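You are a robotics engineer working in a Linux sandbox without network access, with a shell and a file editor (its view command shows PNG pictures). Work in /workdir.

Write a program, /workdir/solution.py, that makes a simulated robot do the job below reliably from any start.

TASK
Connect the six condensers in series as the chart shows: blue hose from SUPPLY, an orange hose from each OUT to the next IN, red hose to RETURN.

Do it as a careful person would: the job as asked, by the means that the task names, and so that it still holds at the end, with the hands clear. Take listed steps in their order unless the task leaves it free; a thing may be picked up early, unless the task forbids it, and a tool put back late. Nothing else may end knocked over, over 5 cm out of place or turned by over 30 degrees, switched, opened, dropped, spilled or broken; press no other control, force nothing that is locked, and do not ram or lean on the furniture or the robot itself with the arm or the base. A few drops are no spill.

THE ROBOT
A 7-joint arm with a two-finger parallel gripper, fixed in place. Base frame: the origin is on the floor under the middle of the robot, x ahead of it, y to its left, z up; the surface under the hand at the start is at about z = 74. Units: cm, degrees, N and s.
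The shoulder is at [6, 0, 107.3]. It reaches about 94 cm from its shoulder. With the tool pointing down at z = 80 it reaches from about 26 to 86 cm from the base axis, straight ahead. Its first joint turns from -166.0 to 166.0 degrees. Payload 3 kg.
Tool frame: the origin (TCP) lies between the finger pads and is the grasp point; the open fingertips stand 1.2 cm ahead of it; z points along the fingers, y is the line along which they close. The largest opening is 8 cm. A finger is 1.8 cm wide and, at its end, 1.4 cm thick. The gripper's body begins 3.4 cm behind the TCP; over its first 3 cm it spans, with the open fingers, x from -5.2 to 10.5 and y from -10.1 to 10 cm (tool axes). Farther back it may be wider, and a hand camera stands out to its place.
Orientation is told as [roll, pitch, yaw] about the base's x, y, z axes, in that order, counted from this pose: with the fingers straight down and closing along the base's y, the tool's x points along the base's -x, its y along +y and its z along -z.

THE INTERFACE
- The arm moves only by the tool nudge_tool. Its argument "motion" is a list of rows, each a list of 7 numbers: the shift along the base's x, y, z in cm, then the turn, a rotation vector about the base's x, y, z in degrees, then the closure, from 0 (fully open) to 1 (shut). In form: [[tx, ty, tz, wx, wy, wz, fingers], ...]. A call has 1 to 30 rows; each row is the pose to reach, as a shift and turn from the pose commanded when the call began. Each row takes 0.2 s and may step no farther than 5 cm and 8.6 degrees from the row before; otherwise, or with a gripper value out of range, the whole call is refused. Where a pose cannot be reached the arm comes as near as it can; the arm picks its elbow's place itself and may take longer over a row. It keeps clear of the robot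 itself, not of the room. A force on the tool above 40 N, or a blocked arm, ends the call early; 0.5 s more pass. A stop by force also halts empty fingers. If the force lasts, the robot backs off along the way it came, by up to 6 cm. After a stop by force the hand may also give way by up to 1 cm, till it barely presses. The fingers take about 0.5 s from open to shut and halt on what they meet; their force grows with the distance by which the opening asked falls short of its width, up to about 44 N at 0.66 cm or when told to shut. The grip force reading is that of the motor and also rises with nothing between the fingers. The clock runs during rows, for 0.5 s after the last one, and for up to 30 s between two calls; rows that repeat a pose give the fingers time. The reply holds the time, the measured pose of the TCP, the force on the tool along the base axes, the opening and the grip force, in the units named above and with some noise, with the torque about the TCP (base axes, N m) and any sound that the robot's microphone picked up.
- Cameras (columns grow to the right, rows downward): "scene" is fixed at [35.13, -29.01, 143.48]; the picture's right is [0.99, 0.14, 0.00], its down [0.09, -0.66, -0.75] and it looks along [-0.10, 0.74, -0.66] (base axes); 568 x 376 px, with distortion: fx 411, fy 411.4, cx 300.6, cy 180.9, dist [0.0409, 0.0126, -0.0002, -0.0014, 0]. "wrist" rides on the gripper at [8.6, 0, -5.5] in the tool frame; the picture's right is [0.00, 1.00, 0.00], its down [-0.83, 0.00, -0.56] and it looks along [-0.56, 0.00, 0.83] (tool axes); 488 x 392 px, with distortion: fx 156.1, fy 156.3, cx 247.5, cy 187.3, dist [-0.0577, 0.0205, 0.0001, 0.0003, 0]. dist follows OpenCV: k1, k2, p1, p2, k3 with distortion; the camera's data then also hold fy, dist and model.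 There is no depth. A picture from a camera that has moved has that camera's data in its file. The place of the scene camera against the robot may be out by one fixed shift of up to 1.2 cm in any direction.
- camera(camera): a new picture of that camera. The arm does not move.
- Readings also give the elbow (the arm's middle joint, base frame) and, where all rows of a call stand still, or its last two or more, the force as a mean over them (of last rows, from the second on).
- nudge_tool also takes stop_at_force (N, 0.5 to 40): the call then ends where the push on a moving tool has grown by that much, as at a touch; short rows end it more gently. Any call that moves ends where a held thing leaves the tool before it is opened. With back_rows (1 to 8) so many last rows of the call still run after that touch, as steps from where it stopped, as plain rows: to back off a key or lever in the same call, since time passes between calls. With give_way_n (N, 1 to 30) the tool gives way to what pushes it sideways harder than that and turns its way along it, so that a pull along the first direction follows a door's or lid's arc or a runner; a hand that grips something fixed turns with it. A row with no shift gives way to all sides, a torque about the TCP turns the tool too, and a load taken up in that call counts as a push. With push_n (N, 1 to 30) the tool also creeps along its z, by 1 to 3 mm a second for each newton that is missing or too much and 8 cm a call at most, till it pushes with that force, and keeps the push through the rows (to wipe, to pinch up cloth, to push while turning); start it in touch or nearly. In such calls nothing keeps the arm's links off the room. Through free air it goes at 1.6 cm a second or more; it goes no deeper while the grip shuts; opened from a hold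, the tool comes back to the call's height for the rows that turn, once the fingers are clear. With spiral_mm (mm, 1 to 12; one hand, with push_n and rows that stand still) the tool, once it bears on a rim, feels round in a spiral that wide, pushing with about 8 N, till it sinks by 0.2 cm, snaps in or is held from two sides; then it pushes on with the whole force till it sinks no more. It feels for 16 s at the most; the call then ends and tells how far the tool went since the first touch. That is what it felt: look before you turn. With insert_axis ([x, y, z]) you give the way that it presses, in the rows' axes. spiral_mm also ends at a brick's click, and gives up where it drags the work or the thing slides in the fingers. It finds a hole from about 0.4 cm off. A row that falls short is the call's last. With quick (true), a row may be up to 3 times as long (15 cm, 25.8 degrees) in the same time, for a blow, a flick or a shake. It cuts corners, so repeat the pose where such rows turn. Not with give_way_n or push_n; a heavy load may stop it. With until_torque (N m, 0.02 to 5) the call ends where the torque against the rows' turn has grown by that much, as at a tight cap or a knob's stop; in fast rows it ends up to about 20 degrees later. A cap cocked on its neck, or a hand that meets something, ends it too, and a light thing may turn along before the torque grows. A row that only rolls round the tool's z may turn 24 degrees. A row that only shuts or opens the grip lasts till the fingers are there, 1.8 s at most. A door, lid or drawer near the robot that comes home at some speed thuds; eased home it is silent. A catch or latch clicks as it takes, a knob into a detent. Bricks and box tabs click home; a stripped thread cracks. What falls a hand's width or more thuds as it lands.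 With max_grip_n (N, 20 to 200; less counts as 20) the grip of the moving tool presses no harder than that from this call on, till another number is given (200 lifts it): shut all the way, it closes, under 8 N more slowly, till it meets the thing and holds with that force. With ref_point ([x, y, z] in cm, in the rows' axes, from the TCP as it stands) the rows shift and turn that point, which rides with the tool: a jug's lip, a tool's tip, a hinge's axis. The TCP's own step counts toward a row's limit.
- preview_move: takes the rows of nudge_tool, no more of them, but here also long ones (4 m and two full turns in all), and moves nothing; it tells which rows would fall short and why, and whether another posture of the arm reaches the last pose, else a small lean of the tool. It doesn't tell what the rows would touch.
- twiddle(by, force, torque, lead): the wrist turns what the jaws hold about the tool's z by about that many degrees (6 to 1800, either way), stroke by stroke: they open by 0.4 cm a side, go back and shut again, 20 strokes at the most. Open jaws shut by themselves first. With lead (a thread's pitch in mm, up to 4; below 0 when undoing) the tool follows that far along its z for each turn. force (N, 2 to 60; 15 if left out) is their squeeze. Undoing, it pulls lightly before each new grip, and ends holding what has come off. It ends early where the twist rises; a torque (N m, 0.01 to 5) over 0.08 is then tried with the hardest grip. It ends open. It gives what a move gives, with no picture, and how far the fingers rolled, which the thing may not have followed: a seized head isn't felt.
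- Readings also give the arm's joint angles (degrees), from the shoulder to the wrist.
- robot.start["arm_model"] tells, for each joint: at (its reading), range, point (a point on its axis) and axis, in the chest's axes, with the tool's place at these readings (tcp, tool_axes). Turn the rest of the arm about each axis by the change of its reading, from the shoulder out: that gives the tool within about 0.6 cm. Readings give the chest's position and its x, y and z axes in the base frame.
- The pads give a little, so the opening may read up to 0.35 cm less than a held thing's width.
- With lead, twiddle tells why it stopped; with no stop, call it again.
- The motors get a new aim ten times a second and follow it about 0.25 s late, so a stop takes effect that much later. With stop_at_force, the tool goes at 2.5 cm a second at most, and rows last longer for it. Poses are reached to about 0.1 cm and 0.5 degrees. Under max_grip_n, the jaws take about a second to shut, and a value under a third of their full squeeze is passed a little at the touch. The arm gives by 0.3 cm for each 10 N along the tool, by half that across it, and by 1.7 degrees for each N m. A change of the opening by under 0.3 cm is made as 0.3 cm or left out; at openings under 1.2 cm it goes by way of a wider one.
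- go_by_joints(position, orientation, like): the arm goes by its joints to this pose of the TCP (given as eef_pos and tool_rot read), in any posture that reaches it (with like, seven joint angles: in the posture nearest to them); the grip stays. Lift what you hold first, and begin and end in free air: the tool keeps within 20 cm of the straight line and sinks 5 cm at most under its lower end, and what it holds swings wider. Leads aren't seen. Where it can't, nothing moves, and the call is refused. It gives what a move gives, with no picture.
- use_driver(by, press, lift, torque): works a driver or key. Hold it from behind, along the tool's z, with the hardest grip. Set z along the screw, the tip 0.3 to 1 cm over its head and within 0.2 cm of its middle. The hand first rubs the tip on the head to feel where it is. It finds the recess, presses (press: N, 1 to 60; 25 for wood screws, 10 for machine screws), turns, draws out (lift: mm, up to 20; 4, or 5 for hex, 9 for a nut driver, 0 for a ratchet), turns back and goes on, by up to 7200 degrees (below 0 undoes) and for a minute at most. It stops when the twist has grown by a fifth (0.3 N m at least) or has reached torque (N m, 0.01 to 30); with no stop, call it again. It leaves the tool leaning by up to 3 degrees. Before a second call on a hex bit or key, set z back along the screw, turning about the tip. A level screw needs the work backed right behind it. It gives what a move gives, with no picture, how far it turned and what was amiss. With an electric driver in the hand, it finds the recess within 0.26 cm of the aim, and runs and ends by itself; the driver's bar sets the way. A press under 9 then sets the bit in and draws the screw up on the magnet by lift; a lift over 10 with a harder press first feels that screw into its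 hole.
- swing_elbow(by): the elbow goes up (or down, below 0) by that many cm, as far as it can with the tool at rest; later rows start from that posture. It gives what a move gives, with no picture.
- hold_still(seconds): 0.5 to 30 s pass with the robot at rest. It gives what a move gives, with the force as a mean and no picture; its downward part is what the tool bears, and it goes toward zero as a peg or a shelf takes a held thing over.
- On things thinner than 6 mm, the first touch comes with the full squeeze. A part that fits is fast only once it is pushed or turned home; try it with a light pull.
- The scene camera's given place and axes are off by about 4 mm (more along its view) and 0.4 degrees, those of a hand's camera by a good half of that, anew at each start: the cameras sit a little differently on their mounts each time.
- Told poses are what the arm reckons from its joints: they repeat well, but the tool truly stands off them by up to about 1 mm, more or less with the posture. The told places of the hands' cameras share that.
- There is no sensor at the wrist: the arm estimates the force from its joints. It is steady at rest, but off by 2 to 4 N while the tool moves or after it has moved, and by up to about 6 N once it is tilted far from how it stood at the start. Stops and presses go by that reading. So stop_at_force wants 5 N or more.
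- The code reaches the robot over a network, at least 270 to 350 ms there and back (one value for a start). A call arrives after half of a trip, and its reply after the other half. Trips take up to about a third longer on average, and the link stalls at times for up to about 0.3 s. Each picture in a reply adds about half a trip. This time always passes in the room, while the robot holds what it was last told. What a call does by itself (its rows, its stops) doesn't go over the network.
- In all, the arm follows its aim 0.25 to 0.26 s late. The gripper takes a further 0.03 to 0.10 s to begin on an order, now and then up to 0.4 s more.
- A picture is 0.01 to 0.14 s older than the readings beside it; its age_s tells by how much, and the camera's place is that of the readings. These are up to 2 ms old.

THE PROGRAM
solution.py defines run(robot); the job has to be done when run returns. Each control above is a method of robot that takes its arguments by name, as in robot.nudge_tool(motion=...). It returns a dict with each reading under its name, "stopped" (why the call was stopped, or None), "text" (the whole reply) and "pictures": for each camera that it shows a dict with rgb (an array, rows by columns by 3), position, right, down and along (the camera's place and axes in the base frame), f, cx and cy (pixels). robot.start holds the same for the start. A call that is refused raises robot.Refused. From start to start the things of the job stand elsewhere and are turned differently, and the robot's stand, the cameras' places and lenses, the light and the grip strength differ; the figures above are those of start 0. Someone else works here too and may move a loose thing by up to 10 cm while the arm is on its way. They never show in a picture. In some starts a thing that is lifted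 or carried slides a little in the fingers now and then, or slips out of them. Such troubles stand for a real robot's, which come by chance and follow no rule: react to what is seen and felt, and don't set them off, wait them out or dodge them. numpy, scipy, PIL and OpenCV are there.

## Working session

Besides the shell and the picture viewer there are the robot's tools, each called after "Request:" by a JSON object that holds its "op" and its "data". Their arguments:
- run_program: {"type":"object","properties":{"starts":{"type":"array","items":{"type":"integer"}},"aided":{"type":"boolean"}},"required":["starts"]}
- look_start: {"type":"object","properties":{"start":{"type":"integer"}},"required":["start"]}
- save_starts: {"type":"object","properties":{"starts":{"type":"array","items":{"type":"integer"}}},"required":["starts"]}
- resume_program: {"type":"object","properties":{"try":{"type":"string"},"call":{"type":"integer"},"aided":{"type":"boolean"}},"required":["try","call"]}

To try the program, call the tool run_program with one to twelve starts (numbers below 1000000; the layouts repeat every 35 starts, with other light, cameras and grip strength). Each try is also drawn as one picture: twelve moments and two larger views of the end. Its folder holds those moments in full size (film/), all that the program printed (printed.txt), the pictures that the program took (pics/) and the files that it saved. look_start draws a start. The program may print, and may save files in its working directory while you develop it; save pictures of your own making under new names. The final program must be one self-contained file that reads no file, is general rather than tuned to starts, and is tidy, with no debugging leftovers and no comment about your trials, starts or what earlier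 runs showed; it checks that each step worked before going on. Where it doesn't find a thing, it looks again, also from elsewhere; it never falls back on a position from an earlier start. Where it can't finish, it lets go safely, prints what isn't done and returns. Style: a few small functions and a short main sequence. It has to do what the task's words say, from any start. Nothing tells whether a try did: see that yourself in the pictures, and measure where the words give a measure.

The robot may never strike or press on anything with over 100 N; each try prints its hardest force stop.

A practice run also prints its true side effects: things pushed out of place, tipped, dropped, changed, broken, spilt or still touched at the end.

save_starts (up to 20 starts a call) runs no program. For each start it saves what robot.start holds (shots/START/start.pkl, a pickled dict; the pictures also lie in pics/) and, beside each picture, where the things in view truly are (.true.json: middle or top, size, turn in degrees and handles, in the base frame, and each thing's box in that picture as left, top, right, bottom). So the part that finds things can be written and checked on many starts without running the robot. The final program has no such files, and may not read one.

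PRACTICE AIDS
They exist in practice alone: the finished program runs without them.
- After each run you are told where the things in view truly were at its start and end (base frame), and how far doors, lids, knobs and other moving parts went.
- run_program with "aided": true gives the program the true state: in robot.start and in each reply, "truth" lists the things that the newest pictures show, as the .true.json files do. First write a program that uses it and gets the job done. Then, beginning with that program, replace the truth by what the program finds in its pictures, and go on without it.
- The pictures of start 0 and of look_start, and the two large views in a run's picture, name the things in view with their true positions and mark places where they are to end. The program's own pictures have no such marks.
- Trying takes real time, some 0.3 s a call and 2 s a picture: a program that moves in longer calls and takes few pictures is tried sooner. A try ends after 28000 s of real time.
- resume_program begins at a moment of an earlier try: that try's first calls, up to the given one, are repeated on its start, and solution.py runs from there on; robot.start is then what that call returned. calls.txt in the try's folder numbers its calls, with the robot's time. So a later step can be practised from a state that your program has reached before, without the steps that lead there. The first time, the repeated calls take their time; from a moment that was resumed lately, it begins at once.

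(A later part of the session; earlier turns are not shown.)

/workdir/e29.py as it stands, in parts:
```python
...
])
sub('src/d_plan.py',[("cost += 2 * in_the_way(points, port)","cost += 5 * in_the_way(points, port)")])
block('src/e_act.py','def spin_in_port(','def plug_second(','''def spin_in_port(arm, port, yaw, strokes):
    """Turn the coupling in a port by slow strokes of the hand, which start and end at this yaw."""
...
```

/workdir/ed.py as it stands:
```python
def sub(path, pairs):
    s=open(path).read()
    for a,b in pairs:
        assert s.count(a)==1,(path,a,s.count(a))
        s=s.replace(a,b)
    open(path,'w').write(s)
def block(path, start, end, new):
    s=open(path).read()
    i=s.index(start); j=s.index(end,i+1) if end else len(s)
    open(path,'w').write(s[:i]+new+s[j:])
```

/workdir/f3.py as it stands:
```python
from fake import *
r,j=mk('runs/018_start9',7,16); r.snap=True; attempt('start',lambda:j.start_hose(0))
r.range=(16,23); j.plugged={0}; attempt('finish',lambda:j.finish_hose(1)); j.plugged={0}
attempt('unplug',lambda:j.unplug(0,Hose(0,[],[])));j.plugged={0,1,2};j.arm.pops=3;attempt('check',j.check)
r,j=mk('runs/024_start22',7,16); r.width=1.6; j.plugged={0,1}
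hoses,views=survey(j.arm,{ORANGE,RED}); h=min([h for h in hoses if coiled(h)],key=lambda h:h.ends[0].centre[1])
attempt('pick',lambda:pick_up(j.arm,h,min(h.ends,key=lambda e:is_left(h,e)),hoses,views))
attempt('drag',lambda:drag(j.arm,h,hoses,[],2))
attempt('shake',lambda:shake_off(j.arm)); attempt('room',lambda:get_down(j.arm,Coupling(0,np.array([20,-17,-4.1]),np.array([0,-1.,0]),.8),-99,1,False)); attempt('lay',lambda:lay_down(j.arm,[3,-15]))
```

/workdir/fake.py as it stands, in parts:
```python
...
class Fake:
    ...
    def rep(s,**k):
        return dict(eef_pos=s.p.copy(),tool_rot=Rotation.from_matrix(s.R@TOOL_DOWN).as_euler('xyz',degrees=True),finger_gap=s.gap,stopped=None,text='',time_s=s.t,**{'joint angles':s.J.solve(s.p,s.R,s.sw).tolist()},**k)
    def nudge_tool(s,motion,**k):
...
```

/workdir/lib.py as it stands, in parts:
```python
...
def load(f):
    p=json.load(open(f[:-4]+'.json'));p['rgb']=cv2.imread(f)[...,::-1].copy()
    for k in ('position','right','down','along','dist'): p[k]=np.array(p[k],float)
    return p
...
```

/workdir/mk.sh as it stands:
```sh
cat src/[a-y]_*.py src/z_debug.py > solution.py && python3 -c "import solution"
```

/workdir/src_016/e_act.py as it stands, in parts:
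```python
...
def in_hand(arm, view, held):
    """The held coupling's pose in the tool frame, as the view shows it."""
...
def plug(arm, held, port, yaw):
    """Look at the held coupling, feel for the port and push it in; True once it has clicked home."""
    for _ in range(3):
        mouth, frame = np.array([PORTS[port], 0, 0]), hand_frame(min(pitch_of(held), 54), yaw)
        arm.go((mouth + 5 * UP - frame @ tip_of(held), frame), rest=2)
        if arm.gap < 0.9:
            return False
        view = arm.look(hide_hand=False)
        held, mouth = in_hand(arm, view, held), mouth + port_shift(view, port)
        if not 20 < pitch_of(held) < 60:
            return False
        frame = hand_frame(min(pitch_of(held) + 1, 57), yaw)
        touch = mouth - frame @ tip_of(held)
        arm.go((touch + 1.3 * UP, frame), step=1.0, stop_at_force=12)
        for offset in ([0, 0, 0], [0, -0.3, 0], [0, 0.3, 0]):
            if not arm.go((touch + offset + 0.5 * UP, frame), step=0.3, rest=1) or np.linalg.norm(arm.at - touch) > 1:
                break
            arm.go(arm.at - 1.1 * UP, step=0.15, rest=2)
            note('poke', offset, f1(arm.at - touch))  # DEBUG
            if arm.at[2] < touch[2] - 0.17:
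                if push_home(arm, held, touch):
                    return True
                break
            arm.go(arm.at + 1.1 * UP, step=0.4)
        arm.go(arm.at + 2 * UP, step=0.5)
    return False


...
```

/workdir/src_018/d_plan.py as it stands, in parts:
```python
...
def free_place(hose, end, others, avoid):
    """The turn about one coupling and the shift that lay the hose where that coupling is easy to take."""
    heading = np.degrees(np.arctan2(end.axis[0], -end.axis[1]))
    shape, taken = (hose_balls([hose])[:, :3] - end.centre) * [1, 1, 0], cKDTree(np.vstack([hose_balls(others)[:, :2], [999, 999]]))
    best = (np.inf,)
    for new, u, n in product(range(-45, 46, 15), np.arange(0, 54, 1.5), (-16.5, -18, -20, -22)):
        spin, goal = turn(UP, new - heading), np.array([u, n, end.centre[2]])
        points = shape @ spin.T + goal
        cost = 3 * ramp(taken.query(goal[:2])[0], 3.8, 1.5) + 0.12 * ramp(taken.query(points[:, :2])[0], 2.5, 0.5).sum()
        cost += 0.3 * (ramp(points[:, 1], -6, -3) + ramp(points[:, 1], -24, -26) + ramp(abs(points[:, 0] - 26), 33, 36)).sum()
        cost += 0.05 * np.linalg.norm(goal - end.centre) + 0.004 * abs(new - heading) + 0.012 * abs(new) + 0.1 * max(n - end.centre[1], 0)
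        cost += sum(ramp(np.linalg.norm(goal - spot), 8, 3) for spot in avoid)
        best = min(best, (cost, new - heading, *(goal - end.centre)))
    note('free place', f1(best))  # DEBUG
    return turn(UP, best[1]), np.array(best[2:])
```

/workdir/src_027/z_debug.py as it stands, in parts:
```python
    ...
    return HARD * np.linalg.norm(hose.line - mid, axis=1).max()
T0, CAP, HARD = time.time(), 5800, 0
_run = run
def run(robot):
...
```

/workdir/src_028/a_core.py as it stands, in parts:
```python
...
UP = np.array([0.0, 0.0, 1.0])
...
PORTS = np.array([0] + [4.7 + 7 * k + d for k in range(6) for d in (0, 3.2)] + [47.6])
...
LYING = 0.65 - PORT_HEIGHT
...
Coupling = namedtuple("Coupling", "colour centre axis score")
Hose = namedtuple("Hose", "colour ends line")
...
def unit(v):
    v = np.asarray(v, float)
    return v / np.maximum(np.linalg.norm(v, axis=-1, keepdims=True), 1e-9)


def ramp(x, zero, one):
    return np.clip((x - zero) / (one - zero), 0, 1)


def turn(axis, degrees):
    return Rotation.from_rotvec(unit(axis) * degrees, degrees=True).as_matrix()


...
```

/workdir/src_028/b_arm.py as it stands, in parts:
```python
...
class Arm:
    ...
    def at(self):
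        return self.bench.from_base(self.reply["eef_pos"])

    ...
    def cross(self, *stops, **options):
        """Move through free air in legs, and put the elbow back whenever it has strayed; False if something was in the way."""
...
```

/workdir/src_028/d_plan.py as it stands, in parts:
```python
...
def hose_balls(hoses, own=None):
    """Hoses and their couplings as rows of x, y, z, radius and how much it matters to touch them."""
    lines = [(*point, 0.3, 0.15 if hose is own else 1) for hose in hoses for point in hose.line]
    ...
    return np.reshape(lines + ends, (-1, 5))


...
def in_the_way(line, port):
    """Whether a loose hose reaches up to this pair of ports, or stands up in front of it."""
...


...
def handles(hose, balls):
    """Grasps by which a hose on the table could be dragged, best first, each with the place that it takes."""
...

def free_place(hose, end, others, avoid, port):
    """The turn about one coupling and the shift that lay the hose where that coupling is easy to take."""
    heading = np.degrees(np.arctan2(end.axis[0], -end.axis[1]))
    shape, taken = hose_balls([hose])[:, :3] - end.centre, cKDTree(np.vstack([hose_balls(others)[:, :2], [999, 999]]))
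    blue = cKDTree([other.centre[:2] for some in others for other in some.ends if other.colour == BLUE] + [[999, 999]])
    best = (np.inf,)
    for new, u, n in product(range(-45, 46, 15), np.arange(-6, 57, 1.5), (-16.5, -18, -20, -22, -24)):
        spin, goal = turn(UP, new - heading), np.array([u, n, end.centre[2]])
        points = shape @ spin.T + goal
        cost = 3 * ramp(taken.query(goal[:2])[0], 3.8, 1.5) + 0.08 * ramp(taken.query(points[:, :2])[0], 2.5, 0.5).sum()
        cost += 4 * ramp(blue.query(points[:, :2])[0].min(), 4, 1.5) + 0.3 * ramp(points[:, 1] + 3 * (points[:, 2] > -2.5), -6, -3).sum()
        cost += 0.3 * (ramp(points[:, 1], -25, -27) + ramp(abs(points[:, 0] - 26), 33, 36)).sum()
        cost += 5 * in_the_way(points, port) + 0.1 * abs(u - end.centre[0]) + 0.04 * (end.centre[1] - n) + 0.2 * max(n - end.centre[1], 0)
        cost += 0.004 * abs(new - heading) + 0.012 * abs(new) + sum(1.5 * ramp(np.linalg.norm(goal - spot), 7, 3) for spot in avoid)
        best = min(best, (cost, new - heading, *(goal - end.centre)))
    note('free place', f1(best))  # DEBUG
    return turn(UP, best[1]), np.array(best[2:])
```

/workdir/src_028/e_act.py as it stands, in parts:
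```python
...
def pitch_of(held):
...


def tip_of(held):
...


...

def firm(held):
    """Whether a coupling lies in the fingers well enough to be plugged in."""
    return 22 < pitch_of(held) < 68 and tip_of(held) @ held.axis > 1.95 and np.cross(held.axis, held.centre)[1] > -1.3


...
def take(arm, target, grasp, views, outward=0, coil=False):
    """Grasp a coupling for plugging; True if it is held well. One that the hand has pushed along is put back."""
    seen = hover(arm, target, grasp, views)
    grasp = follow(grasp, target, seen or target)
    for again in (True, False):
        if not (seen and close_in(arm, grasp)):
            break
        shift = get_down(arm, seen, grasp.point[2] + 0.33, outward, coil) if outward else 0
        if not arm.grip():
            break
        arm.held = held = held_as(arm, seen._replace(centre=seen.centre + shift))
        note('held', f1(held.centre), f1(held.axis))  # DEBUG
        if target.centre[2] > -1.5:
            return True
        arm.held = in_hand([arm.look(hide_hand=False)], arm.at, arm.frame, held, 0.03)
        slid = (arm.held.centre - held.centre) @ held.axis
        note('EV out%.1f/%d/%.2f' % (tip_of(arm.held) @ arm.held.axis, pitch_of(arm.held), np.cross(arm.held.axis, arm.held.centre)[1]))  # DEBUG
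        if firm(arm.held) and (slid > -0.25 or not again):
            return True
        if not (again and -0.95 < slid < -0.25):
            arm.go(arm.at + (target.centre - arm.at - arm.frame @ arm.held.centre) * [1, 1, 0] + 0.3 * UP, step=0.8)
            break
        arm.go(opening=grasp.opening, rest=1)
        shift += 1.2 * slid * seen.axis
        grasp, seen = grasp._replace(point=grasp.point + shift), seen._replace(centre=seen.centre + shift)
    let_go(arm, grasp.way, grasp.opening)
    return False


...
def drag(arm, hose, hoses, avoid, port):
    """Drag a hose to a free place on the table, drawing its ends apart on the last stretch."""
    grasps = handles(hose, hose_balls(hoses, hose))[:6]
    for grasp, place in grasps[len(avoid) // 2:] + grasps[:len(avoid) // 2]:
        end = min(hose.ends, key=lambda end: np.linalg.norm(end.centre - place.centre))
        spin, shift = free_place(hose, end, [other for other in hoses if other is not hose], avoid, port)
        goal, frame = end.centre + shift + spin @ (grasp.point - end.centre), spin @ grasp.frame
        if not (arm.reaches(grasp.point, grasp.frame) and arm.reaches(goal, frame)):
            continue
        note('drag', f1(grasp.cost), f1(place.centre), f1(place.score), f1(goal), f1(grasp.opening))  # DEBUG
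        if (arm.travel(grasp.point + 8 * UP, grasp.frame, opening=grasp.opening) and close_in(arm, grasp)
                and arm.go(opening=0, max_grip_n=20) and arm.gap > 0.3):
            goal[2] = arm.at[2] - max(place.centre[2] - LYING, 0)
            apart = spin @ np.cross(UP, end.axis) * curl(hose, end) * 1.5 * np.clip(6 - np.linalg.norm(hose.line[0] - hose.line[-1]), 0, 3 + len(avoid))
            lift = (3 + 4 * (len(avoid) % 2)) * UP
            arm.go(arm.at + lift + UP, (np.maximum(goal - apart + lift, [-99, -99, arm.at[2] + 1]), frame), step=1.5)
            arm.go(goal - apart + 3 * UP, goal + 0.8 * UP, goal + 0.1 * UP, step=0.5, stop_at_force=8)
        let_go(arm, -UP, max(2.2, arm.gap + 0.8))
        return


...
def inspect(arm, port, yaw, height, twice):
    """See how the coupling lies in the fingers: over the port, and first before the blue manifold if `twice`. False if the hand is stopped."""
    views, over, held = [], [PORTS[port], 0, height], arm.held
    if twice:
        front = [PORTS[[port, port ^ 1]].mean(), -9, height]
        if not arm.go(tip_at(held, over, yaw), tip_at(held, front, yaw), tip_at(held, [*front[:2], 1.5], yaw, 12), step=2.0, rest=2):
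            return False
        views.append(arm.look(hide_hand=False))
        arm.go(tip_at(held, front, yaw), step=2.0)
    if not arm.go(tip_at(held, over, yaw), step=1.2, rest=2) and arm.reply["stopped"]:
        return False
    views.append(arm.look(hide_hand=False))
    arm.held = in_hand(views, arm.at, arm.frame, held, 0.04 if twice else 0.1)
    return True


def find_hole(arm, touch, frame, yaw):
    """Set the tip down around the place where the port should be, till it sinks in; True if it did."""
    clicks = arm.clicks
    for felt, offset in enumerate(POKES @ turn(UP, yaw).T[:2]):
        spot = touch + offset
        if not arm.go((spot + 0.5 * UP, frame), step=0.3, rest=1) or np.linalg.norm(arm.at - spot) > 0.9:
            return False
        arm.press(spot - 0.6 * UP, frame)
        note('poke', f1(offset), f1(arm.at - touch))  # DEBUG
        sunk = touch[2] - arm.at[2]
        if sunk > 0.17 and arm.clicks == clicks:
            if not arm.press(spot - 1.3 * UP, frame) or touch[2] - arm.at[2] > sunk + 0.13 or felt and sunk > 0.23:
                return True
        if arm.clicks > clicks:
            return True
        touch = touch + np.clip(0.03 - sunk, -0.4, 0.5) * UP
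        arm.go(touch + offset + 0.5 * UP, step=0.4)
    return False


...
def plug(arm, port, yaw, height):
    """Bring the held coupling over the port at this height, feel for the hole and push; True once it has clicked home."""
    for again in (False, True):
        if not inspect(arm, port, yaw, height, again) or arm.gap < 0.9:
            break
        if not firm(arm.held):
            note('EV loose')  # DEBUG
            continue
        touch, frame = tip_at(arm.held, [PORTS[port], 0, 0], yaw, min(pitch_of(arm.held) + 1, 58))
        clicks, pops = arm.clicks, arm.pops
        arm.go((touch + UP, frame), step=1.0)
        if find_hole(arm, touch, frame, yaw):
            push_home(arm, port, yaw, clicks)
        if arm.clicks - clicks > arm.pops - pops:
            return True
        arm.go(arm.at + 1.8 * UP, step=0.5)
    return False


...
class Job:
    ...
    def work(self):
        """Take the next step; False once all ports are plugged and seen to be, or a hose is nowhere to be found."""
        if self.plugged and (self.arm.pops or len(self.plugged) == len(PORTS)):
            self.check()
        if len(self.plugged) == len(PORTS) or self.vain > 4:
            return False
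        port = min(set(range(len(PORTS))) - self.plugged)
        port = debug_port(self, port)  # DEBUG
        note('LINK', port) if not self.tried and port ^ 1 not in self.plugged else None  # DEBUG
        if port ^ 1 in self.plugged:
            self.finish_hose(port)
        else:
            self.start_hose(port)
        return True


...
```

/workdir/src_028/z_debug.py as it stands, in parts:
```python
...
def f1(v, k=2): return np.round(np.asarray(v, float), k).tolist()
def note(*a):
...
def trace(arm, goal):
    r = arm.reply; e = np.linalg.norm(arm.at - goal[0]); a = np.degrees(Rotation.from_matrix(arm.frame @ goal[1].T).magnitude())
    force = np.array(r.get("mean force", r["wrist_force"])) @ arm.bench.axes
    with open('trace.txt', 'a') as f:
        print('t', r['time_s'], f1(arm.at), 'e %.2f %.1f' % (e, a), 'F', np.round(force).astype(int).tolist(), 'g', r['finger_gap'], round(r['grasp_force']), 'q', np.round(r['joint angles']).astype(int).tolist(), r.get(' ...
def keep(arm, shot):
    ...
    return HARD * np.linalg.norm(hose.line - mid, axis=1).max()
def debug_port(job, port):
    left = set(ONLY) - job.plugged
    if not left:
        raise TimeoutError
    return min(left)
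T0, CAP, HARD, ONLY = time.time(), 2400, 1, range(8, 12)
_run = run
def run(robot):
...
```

View /workdir/v/a.png

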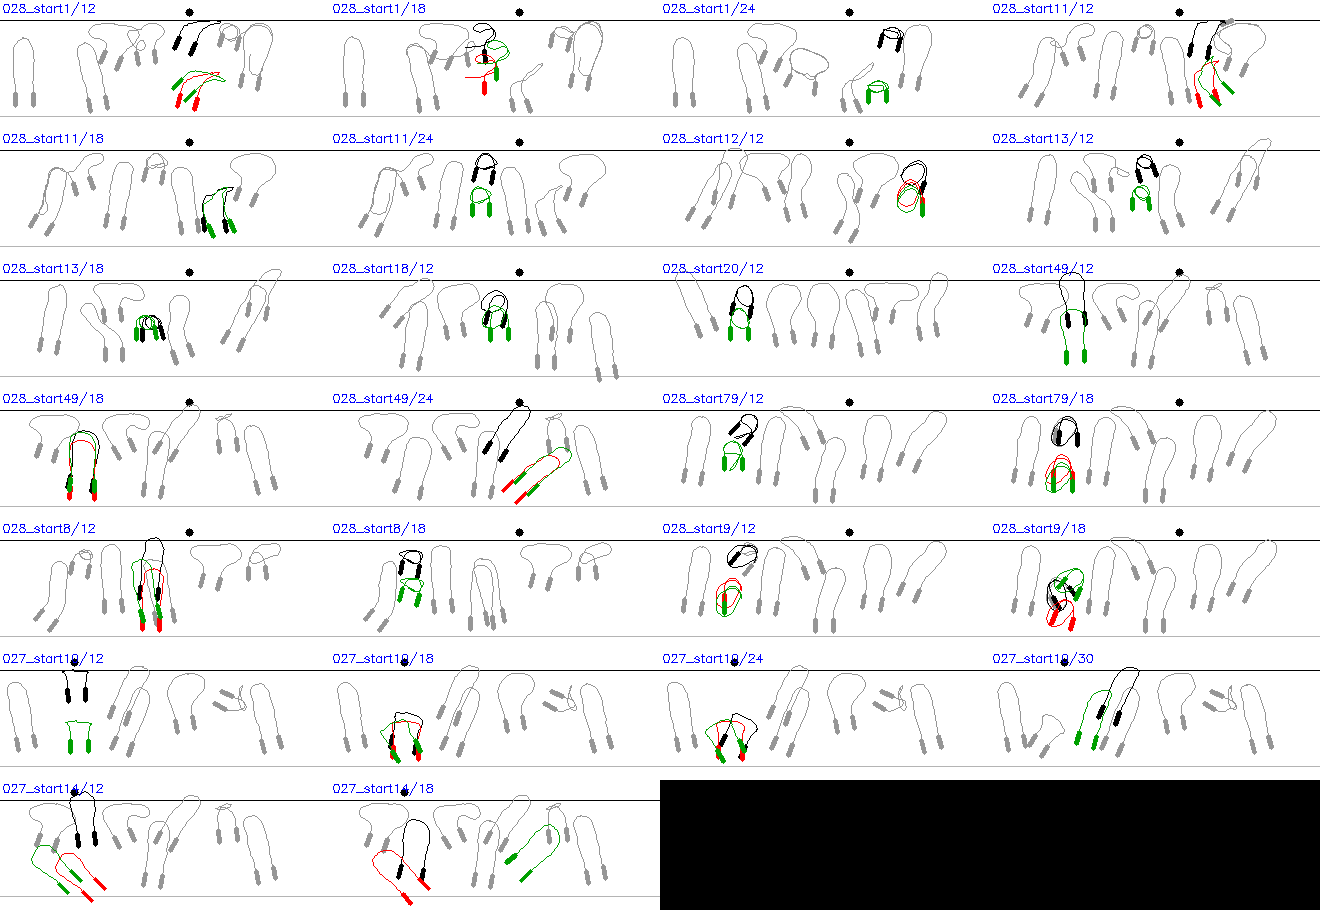

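```bash
cd /workdir && cat > e30.py <<'E'
from ed import *
sub('src/d_plan.py',[
("(-16.5, -18, -20, -22, -24)):","(-16.5, -18, -20, -22)):"),
("""        cost = 3 * ramp(taken.query(goal[:2])[0], 3.8, 1.5) + 0.08 * ramp(taken.query(points[:, :2])[0], 2.5, 0.5).sum()
""","""        swept = points + np.outer([0, 0.25, 0.5], end.centre - goal)[:, None]
        cost = 3 * ramp(taken.query(goal[:2])[0], 3.8, 1.5) + ramp(taken.query(swept[..., :2])[0], 2.5, 0.5).sum(1) @ [0.08, 0.04, 0.03]
"""),
("""        cost += 0.3 * (ramp(points[:, 1], -25, -27) + ramp(abs(points[:, 0] - 26), 33, 36)).sum()
""","""        cost += 10 * ramp(points[:, 1].min(), -23.8, -26) + 0.3 * ramp(abs(points[:, 0] - 26), 33, 36).sum()
"""),
("""    return turn(UP, best[1]), np.array(best[2:])
""","""    return turn(UP, best[1]), np.array(best[2:])


def hurdle(hose, shift, others):
    \"\"\"How high the other hoses stand up from the open table where this one passes when it is shifted.\"\"\"
    balls, path = hose_balls(others), hose.line + np.outer([0.3, 0.6, 0.9], shift)[:, None]
    passed = (cKDTree(path.reshape(-1, 3)[:, :2]).query(balls[:, :2])[0] < 1.5) & (balls[:, 1] < -9)
    return balls[passed, 2].max(initial=LYING) - LYING
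"""),
])
sub('src/e_act.py',[
("""    grasps = handles(hose, hose_balls(hoses, hose))[:6]
""","""    grasps, others = handles(hose, hose_balls(hoses, hose))[:6], [other for other in hoses if other is not hose]
"""),
("free_place(hose, end, [other for other in hoses if other is not hose], avoid, port)","free_place(hose, end, others, avoid, port)"),
("lift = (3 + 4 * (len(avoid) % 2)) * UP","lift = (3 + max(4 * (len(avoid) % 2), min(hurdle(hose, shift, others), 6))) * UP"),
('''def firm(held):
    """Whether a coupling lies in the fingers well enough to be plugged in."""
    return 22 < pitch_of(held) < 68 and tip_of(held) @ held.axis > 1.95 and np.cross(held.axis, held.centre)[1] > -1.3
''','''def overhang(held):
    """How far the held coupling's axis passes from the middle of the pads, toward their edge."""
    return np.cross(held.centre, held.axis)[1]


def firm(held, limit):
    """Whether a coupling lies in the fingers well enough to be plugged in, with an overhang below the limit."""
    return 22 < pitch_of(held) < 68 and tip_of(held) @ held.axis > 1.95 and overhang(held) < limit


def as_felt(arm, held):
    """The held coupling, moved out to the edge of the pads if they give way as much as only that edge does."""
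    if overhang(held) > 0.75 or 1.25 - arm.gap < 0.0033 * arm.reply["grasp_force"]:
        return held
    note('EV edge')  # DEBUG
    return held._replace(centre=held.centre + (1.5 - overhang(held)) * np.cross(held.axis, [0, 1, 0]))
'''),
("if firm(arm.held) and (slid","if firm(arm.held, 1.3) and (slid"),
("""first before the blue manifold if `twice`. False if the hand is stopped.\"\"\"
    views, over, held = [], [PORTS[port], 0, height], arm.held
""","""first before the blue manifold if `twice`. False if stopped or empty.\"\"\"
    views, over, held = [], [PORTS[port], 0, height], as_felt(arm, arm.held)
"""),
("""    arm.held = in_hand(views, arm.at, arm.frame, held, 0.04 if twice else 0.1)
    return True
""","""    arm.held = in_hand(views, arm.at, arm.frame, as_felt(arm, held), 0.04 if twice else 0.1)
    return arm.gap > 0.9
"""),
("""        if not inspect(arm, port, yaw, height, again) or arm.gap < 0.9:
            break
        if not firm(arm.held):
""","""        if arm.gap < 0.9 or not inspect(arm, port, yaw, height, again):
            break
        if not firm(arm.held, 1.75):
"""),
("""        sunk = touch[2] - arm.at[2]
""","""        if arm.gap < 0.9:
            return False
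        sunk = touch[2] - arm.at[2]
"""),
("        port = debug_port(self, port)  # DEBUG\n",""),
])
block('src/z_debug.py','def debug_port','_run = run','T0, CAP, HARD = time.time(), 5800, 0\n')
E
python3 e30.py && sh mk.sh && cat > t45.py <<'E'
from off import *
import types
h=Coupling(0,np.array([.27,0,.71]),unit([.7,0,.72]),1); print(overhang(h),-np.cross(h.axis,h.centre)[1])
for g,f in ((1.12,36),(1.18,35),(1.09,34)):
    o=as_felt(types.SimpleNamespace(gap=g,reply={'grasp_force':f}),h); print(g,f1(o.centre),f1(overhang(o)),firm(o,1.75),f1(tip_of(o)@o.axis))
for (d,pic,port,place,goal),hs in pickle.load(open('t43.pkl','rb')):
    H=[Hose(c,[Coupling(*e) for e in es],l) for c,es,l in hs]
    h=min(H,key=lambda h:np.linalg.norm(hose_balls([h])[:,:3]-place,axis=1).min()); end=min(h.ends,key=lambda e:np.linalg.norm(e.centre-place))
    O=[o for o in H if o is not h]
    sp,sh=free_place(h,end,O,[],port); P=(hose_balls([h])[:,:3]-end.centre)@sp.T+end.centre+sh
    print(d[5:],pic,f1(sh,1),f1(P[:,1].min(),1),in_the_way(P,port),f1(hurdle(h,sh,O),1),hurdle(h,sh,[]))
E
python3 t45.py
```

```text
0.30133703115728705 0.30133703115728705
1.12 [-0.59, 0.0, 1.55] 1.5 True 2.72
1.18 [0.27, 0.0, 0.71] 0.3 True 2.72
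1.09 [-0.59, 0.0, 1.55] 1.5 True 2.72
028_start1 12 [-0.8, -11.7, 0.0] -23.2 False 0.1 0.0
028_start1 18 [2.8, -4.3, 0.0] -18.2 False 4.5 0.0
028_start1 24 [-3.2, -12.9, 0.0] -23.8 False 5.5 0.0
028_start11 12 [1.9, -10.8, 0.0] -23.7 False 2.2 0.0
028_start11 18 [1.6, 2.0, 0.0] -21.6 False 0.1 0.0
028_start11 24 [-0.8, -8.9, 0.0] -19.7 False 0.0 0.0
028_start12 12 [-0.1, -5.5, 0.0] -19.7 False 0.0 0.0
028_start13 12 [-1.8, -7.0, 0.0] -18.2 False 1.5 0.0
028_start13 18 [-1.6, 0.1, 0.0] -18.2 False 0.0 0.0
028_start18 12 [1.0, -3.3, 0.0] -18.2 False 0.0 0.0
028_start20 12 [-0.5, -5.5, 0.0] -18.2 False 0.0 0.0
028_start49 12 [2.7, -7.3, 0.0] -23.0 False 0.0 0.0
028_start49 18 [0.4, -0.1, 0.0] -23.7 False 0.0 0.0
028_start49 24 [8.1, -5.6, 0.0] -22.2 False 0.0 0.0
028_start79 12 [-1.5, -6.0, 0.0] -18.2 False 0.0 0.0
028_start79 18 [-1.4, -11.6, 0.0] -23.7 False 0.0 0.0
028_start8 12 [0.4, -5.8, 0.0] -23.6 False 0.0 0.0
028_start8 18 [-0.2, -7.1, 0.0] -19.6 False 0.0 0.0
028_start9 12 [-2.6, -12.3, 0.0] -22.1 False 0.1 0.0
028_start9 18 [1.3, -0.3, 0.0] -18.0 False 0.4 0.0
027_start10 12 [0.6, -12.8, 0.0] -23.7 False 0.0 0.0
027_start10 18 [0.6, 0.4, 0.0] -23.7 True 0.0 0.0
027_start10 24 [-0.2, 1.6, 0.0] -23.7 True 0.0 0.0
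027_start10 30 [-5.8, -6.5, 0.0] -22.8 False 0.0 0.0
027_start14 12 [26.7, -9.4, 0.0] -23.6 False 0.1 0.0
027_start14 18 [25.9, -0.1, 0.0] -23.2 False 0.1 0.0
```

```bash
cd /workdir && python3 f3.py 2>&1 | grep -E "=====|Traceback|Error|^->" | tr '\n' ' '; cat src/z_debug.py | tail -12
```

```text
Traceback (most recent call last): KeyError: 'grasp_force' Traceback (most recent call last): KeyError: 'grasp_force' Traceback (most recent call last): KeyError: 'grasp_force' Traceback (most recent call last): KeyError: 'grasp_force' Traceback (most recent call last): AttributeError: 'NoneType' object has no attribute 'axis' ===== start ===== finish ===== unplug ===== check ===== pick -> False ===== drag -> None ===== shake -> None ===== room -> [0. 0. 0.] ===== lay     if time.time() - T0 > CAP:
def hardness(hose):
    mid = np.mean([e.centre for e in hose.ends], 0)
    return HARD * np.linalg.norm(hose.line - mid, axis=1).max()
T0, CAP, HARD = time.time(), 5800, 0
_run = run
def run(robot):
    try:
        _run(robot)
    except TimeoutError:
        print('cap')
```

```bash
cd /workdir && grep -n "finger_gap" fake.py | head; sed -i "s/'finger_gap'/'grasp_force':35,'finger_gap'/; s/finger_gap=/grasp_force=35,finger_gap=/" fake.py; grep -n "finger_gap" fake.py | head -5; python3 f3.py 2>&1 | grep -E "=====|Traceback|Error|^->" | tr '\n' ' '
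```

```text
24:        return dict(eef_pos=s.p.copy(),tool_rot=Rotation.from_matrix(s.R@TOOL_DOWN).as_euler('xyz',degrees=True),finger_gap=s.gap,stopped=None,text='',time_s=s.t,**{'joint angles':s.J.solve(s.p,s.R,s.sw).tolist()},**k)
24:        return dict(eef_pos=s.p.copy(),tool_rot=Rotation.from_matrix(s.R@TOOL_DOWN).as_euler('xyz',degrees=True),grasp_force=35,finger_gap=s.gap,stopped=None,text='',time_s=s.t,**{'joint angles':s.J.solve(s.p,s.R,s.sw).tolist()},**k)
Traceback (most recent call last): AttributeError: 'NoneType' object has no attribute 'axis' ===== start -> None ===== finish -> None ===== unplug -> None ===== check -> None ===== pick -> False ===== drag -> None ===== shake -> None ===== room -> [0. 0. 0.] ===== lay 
```

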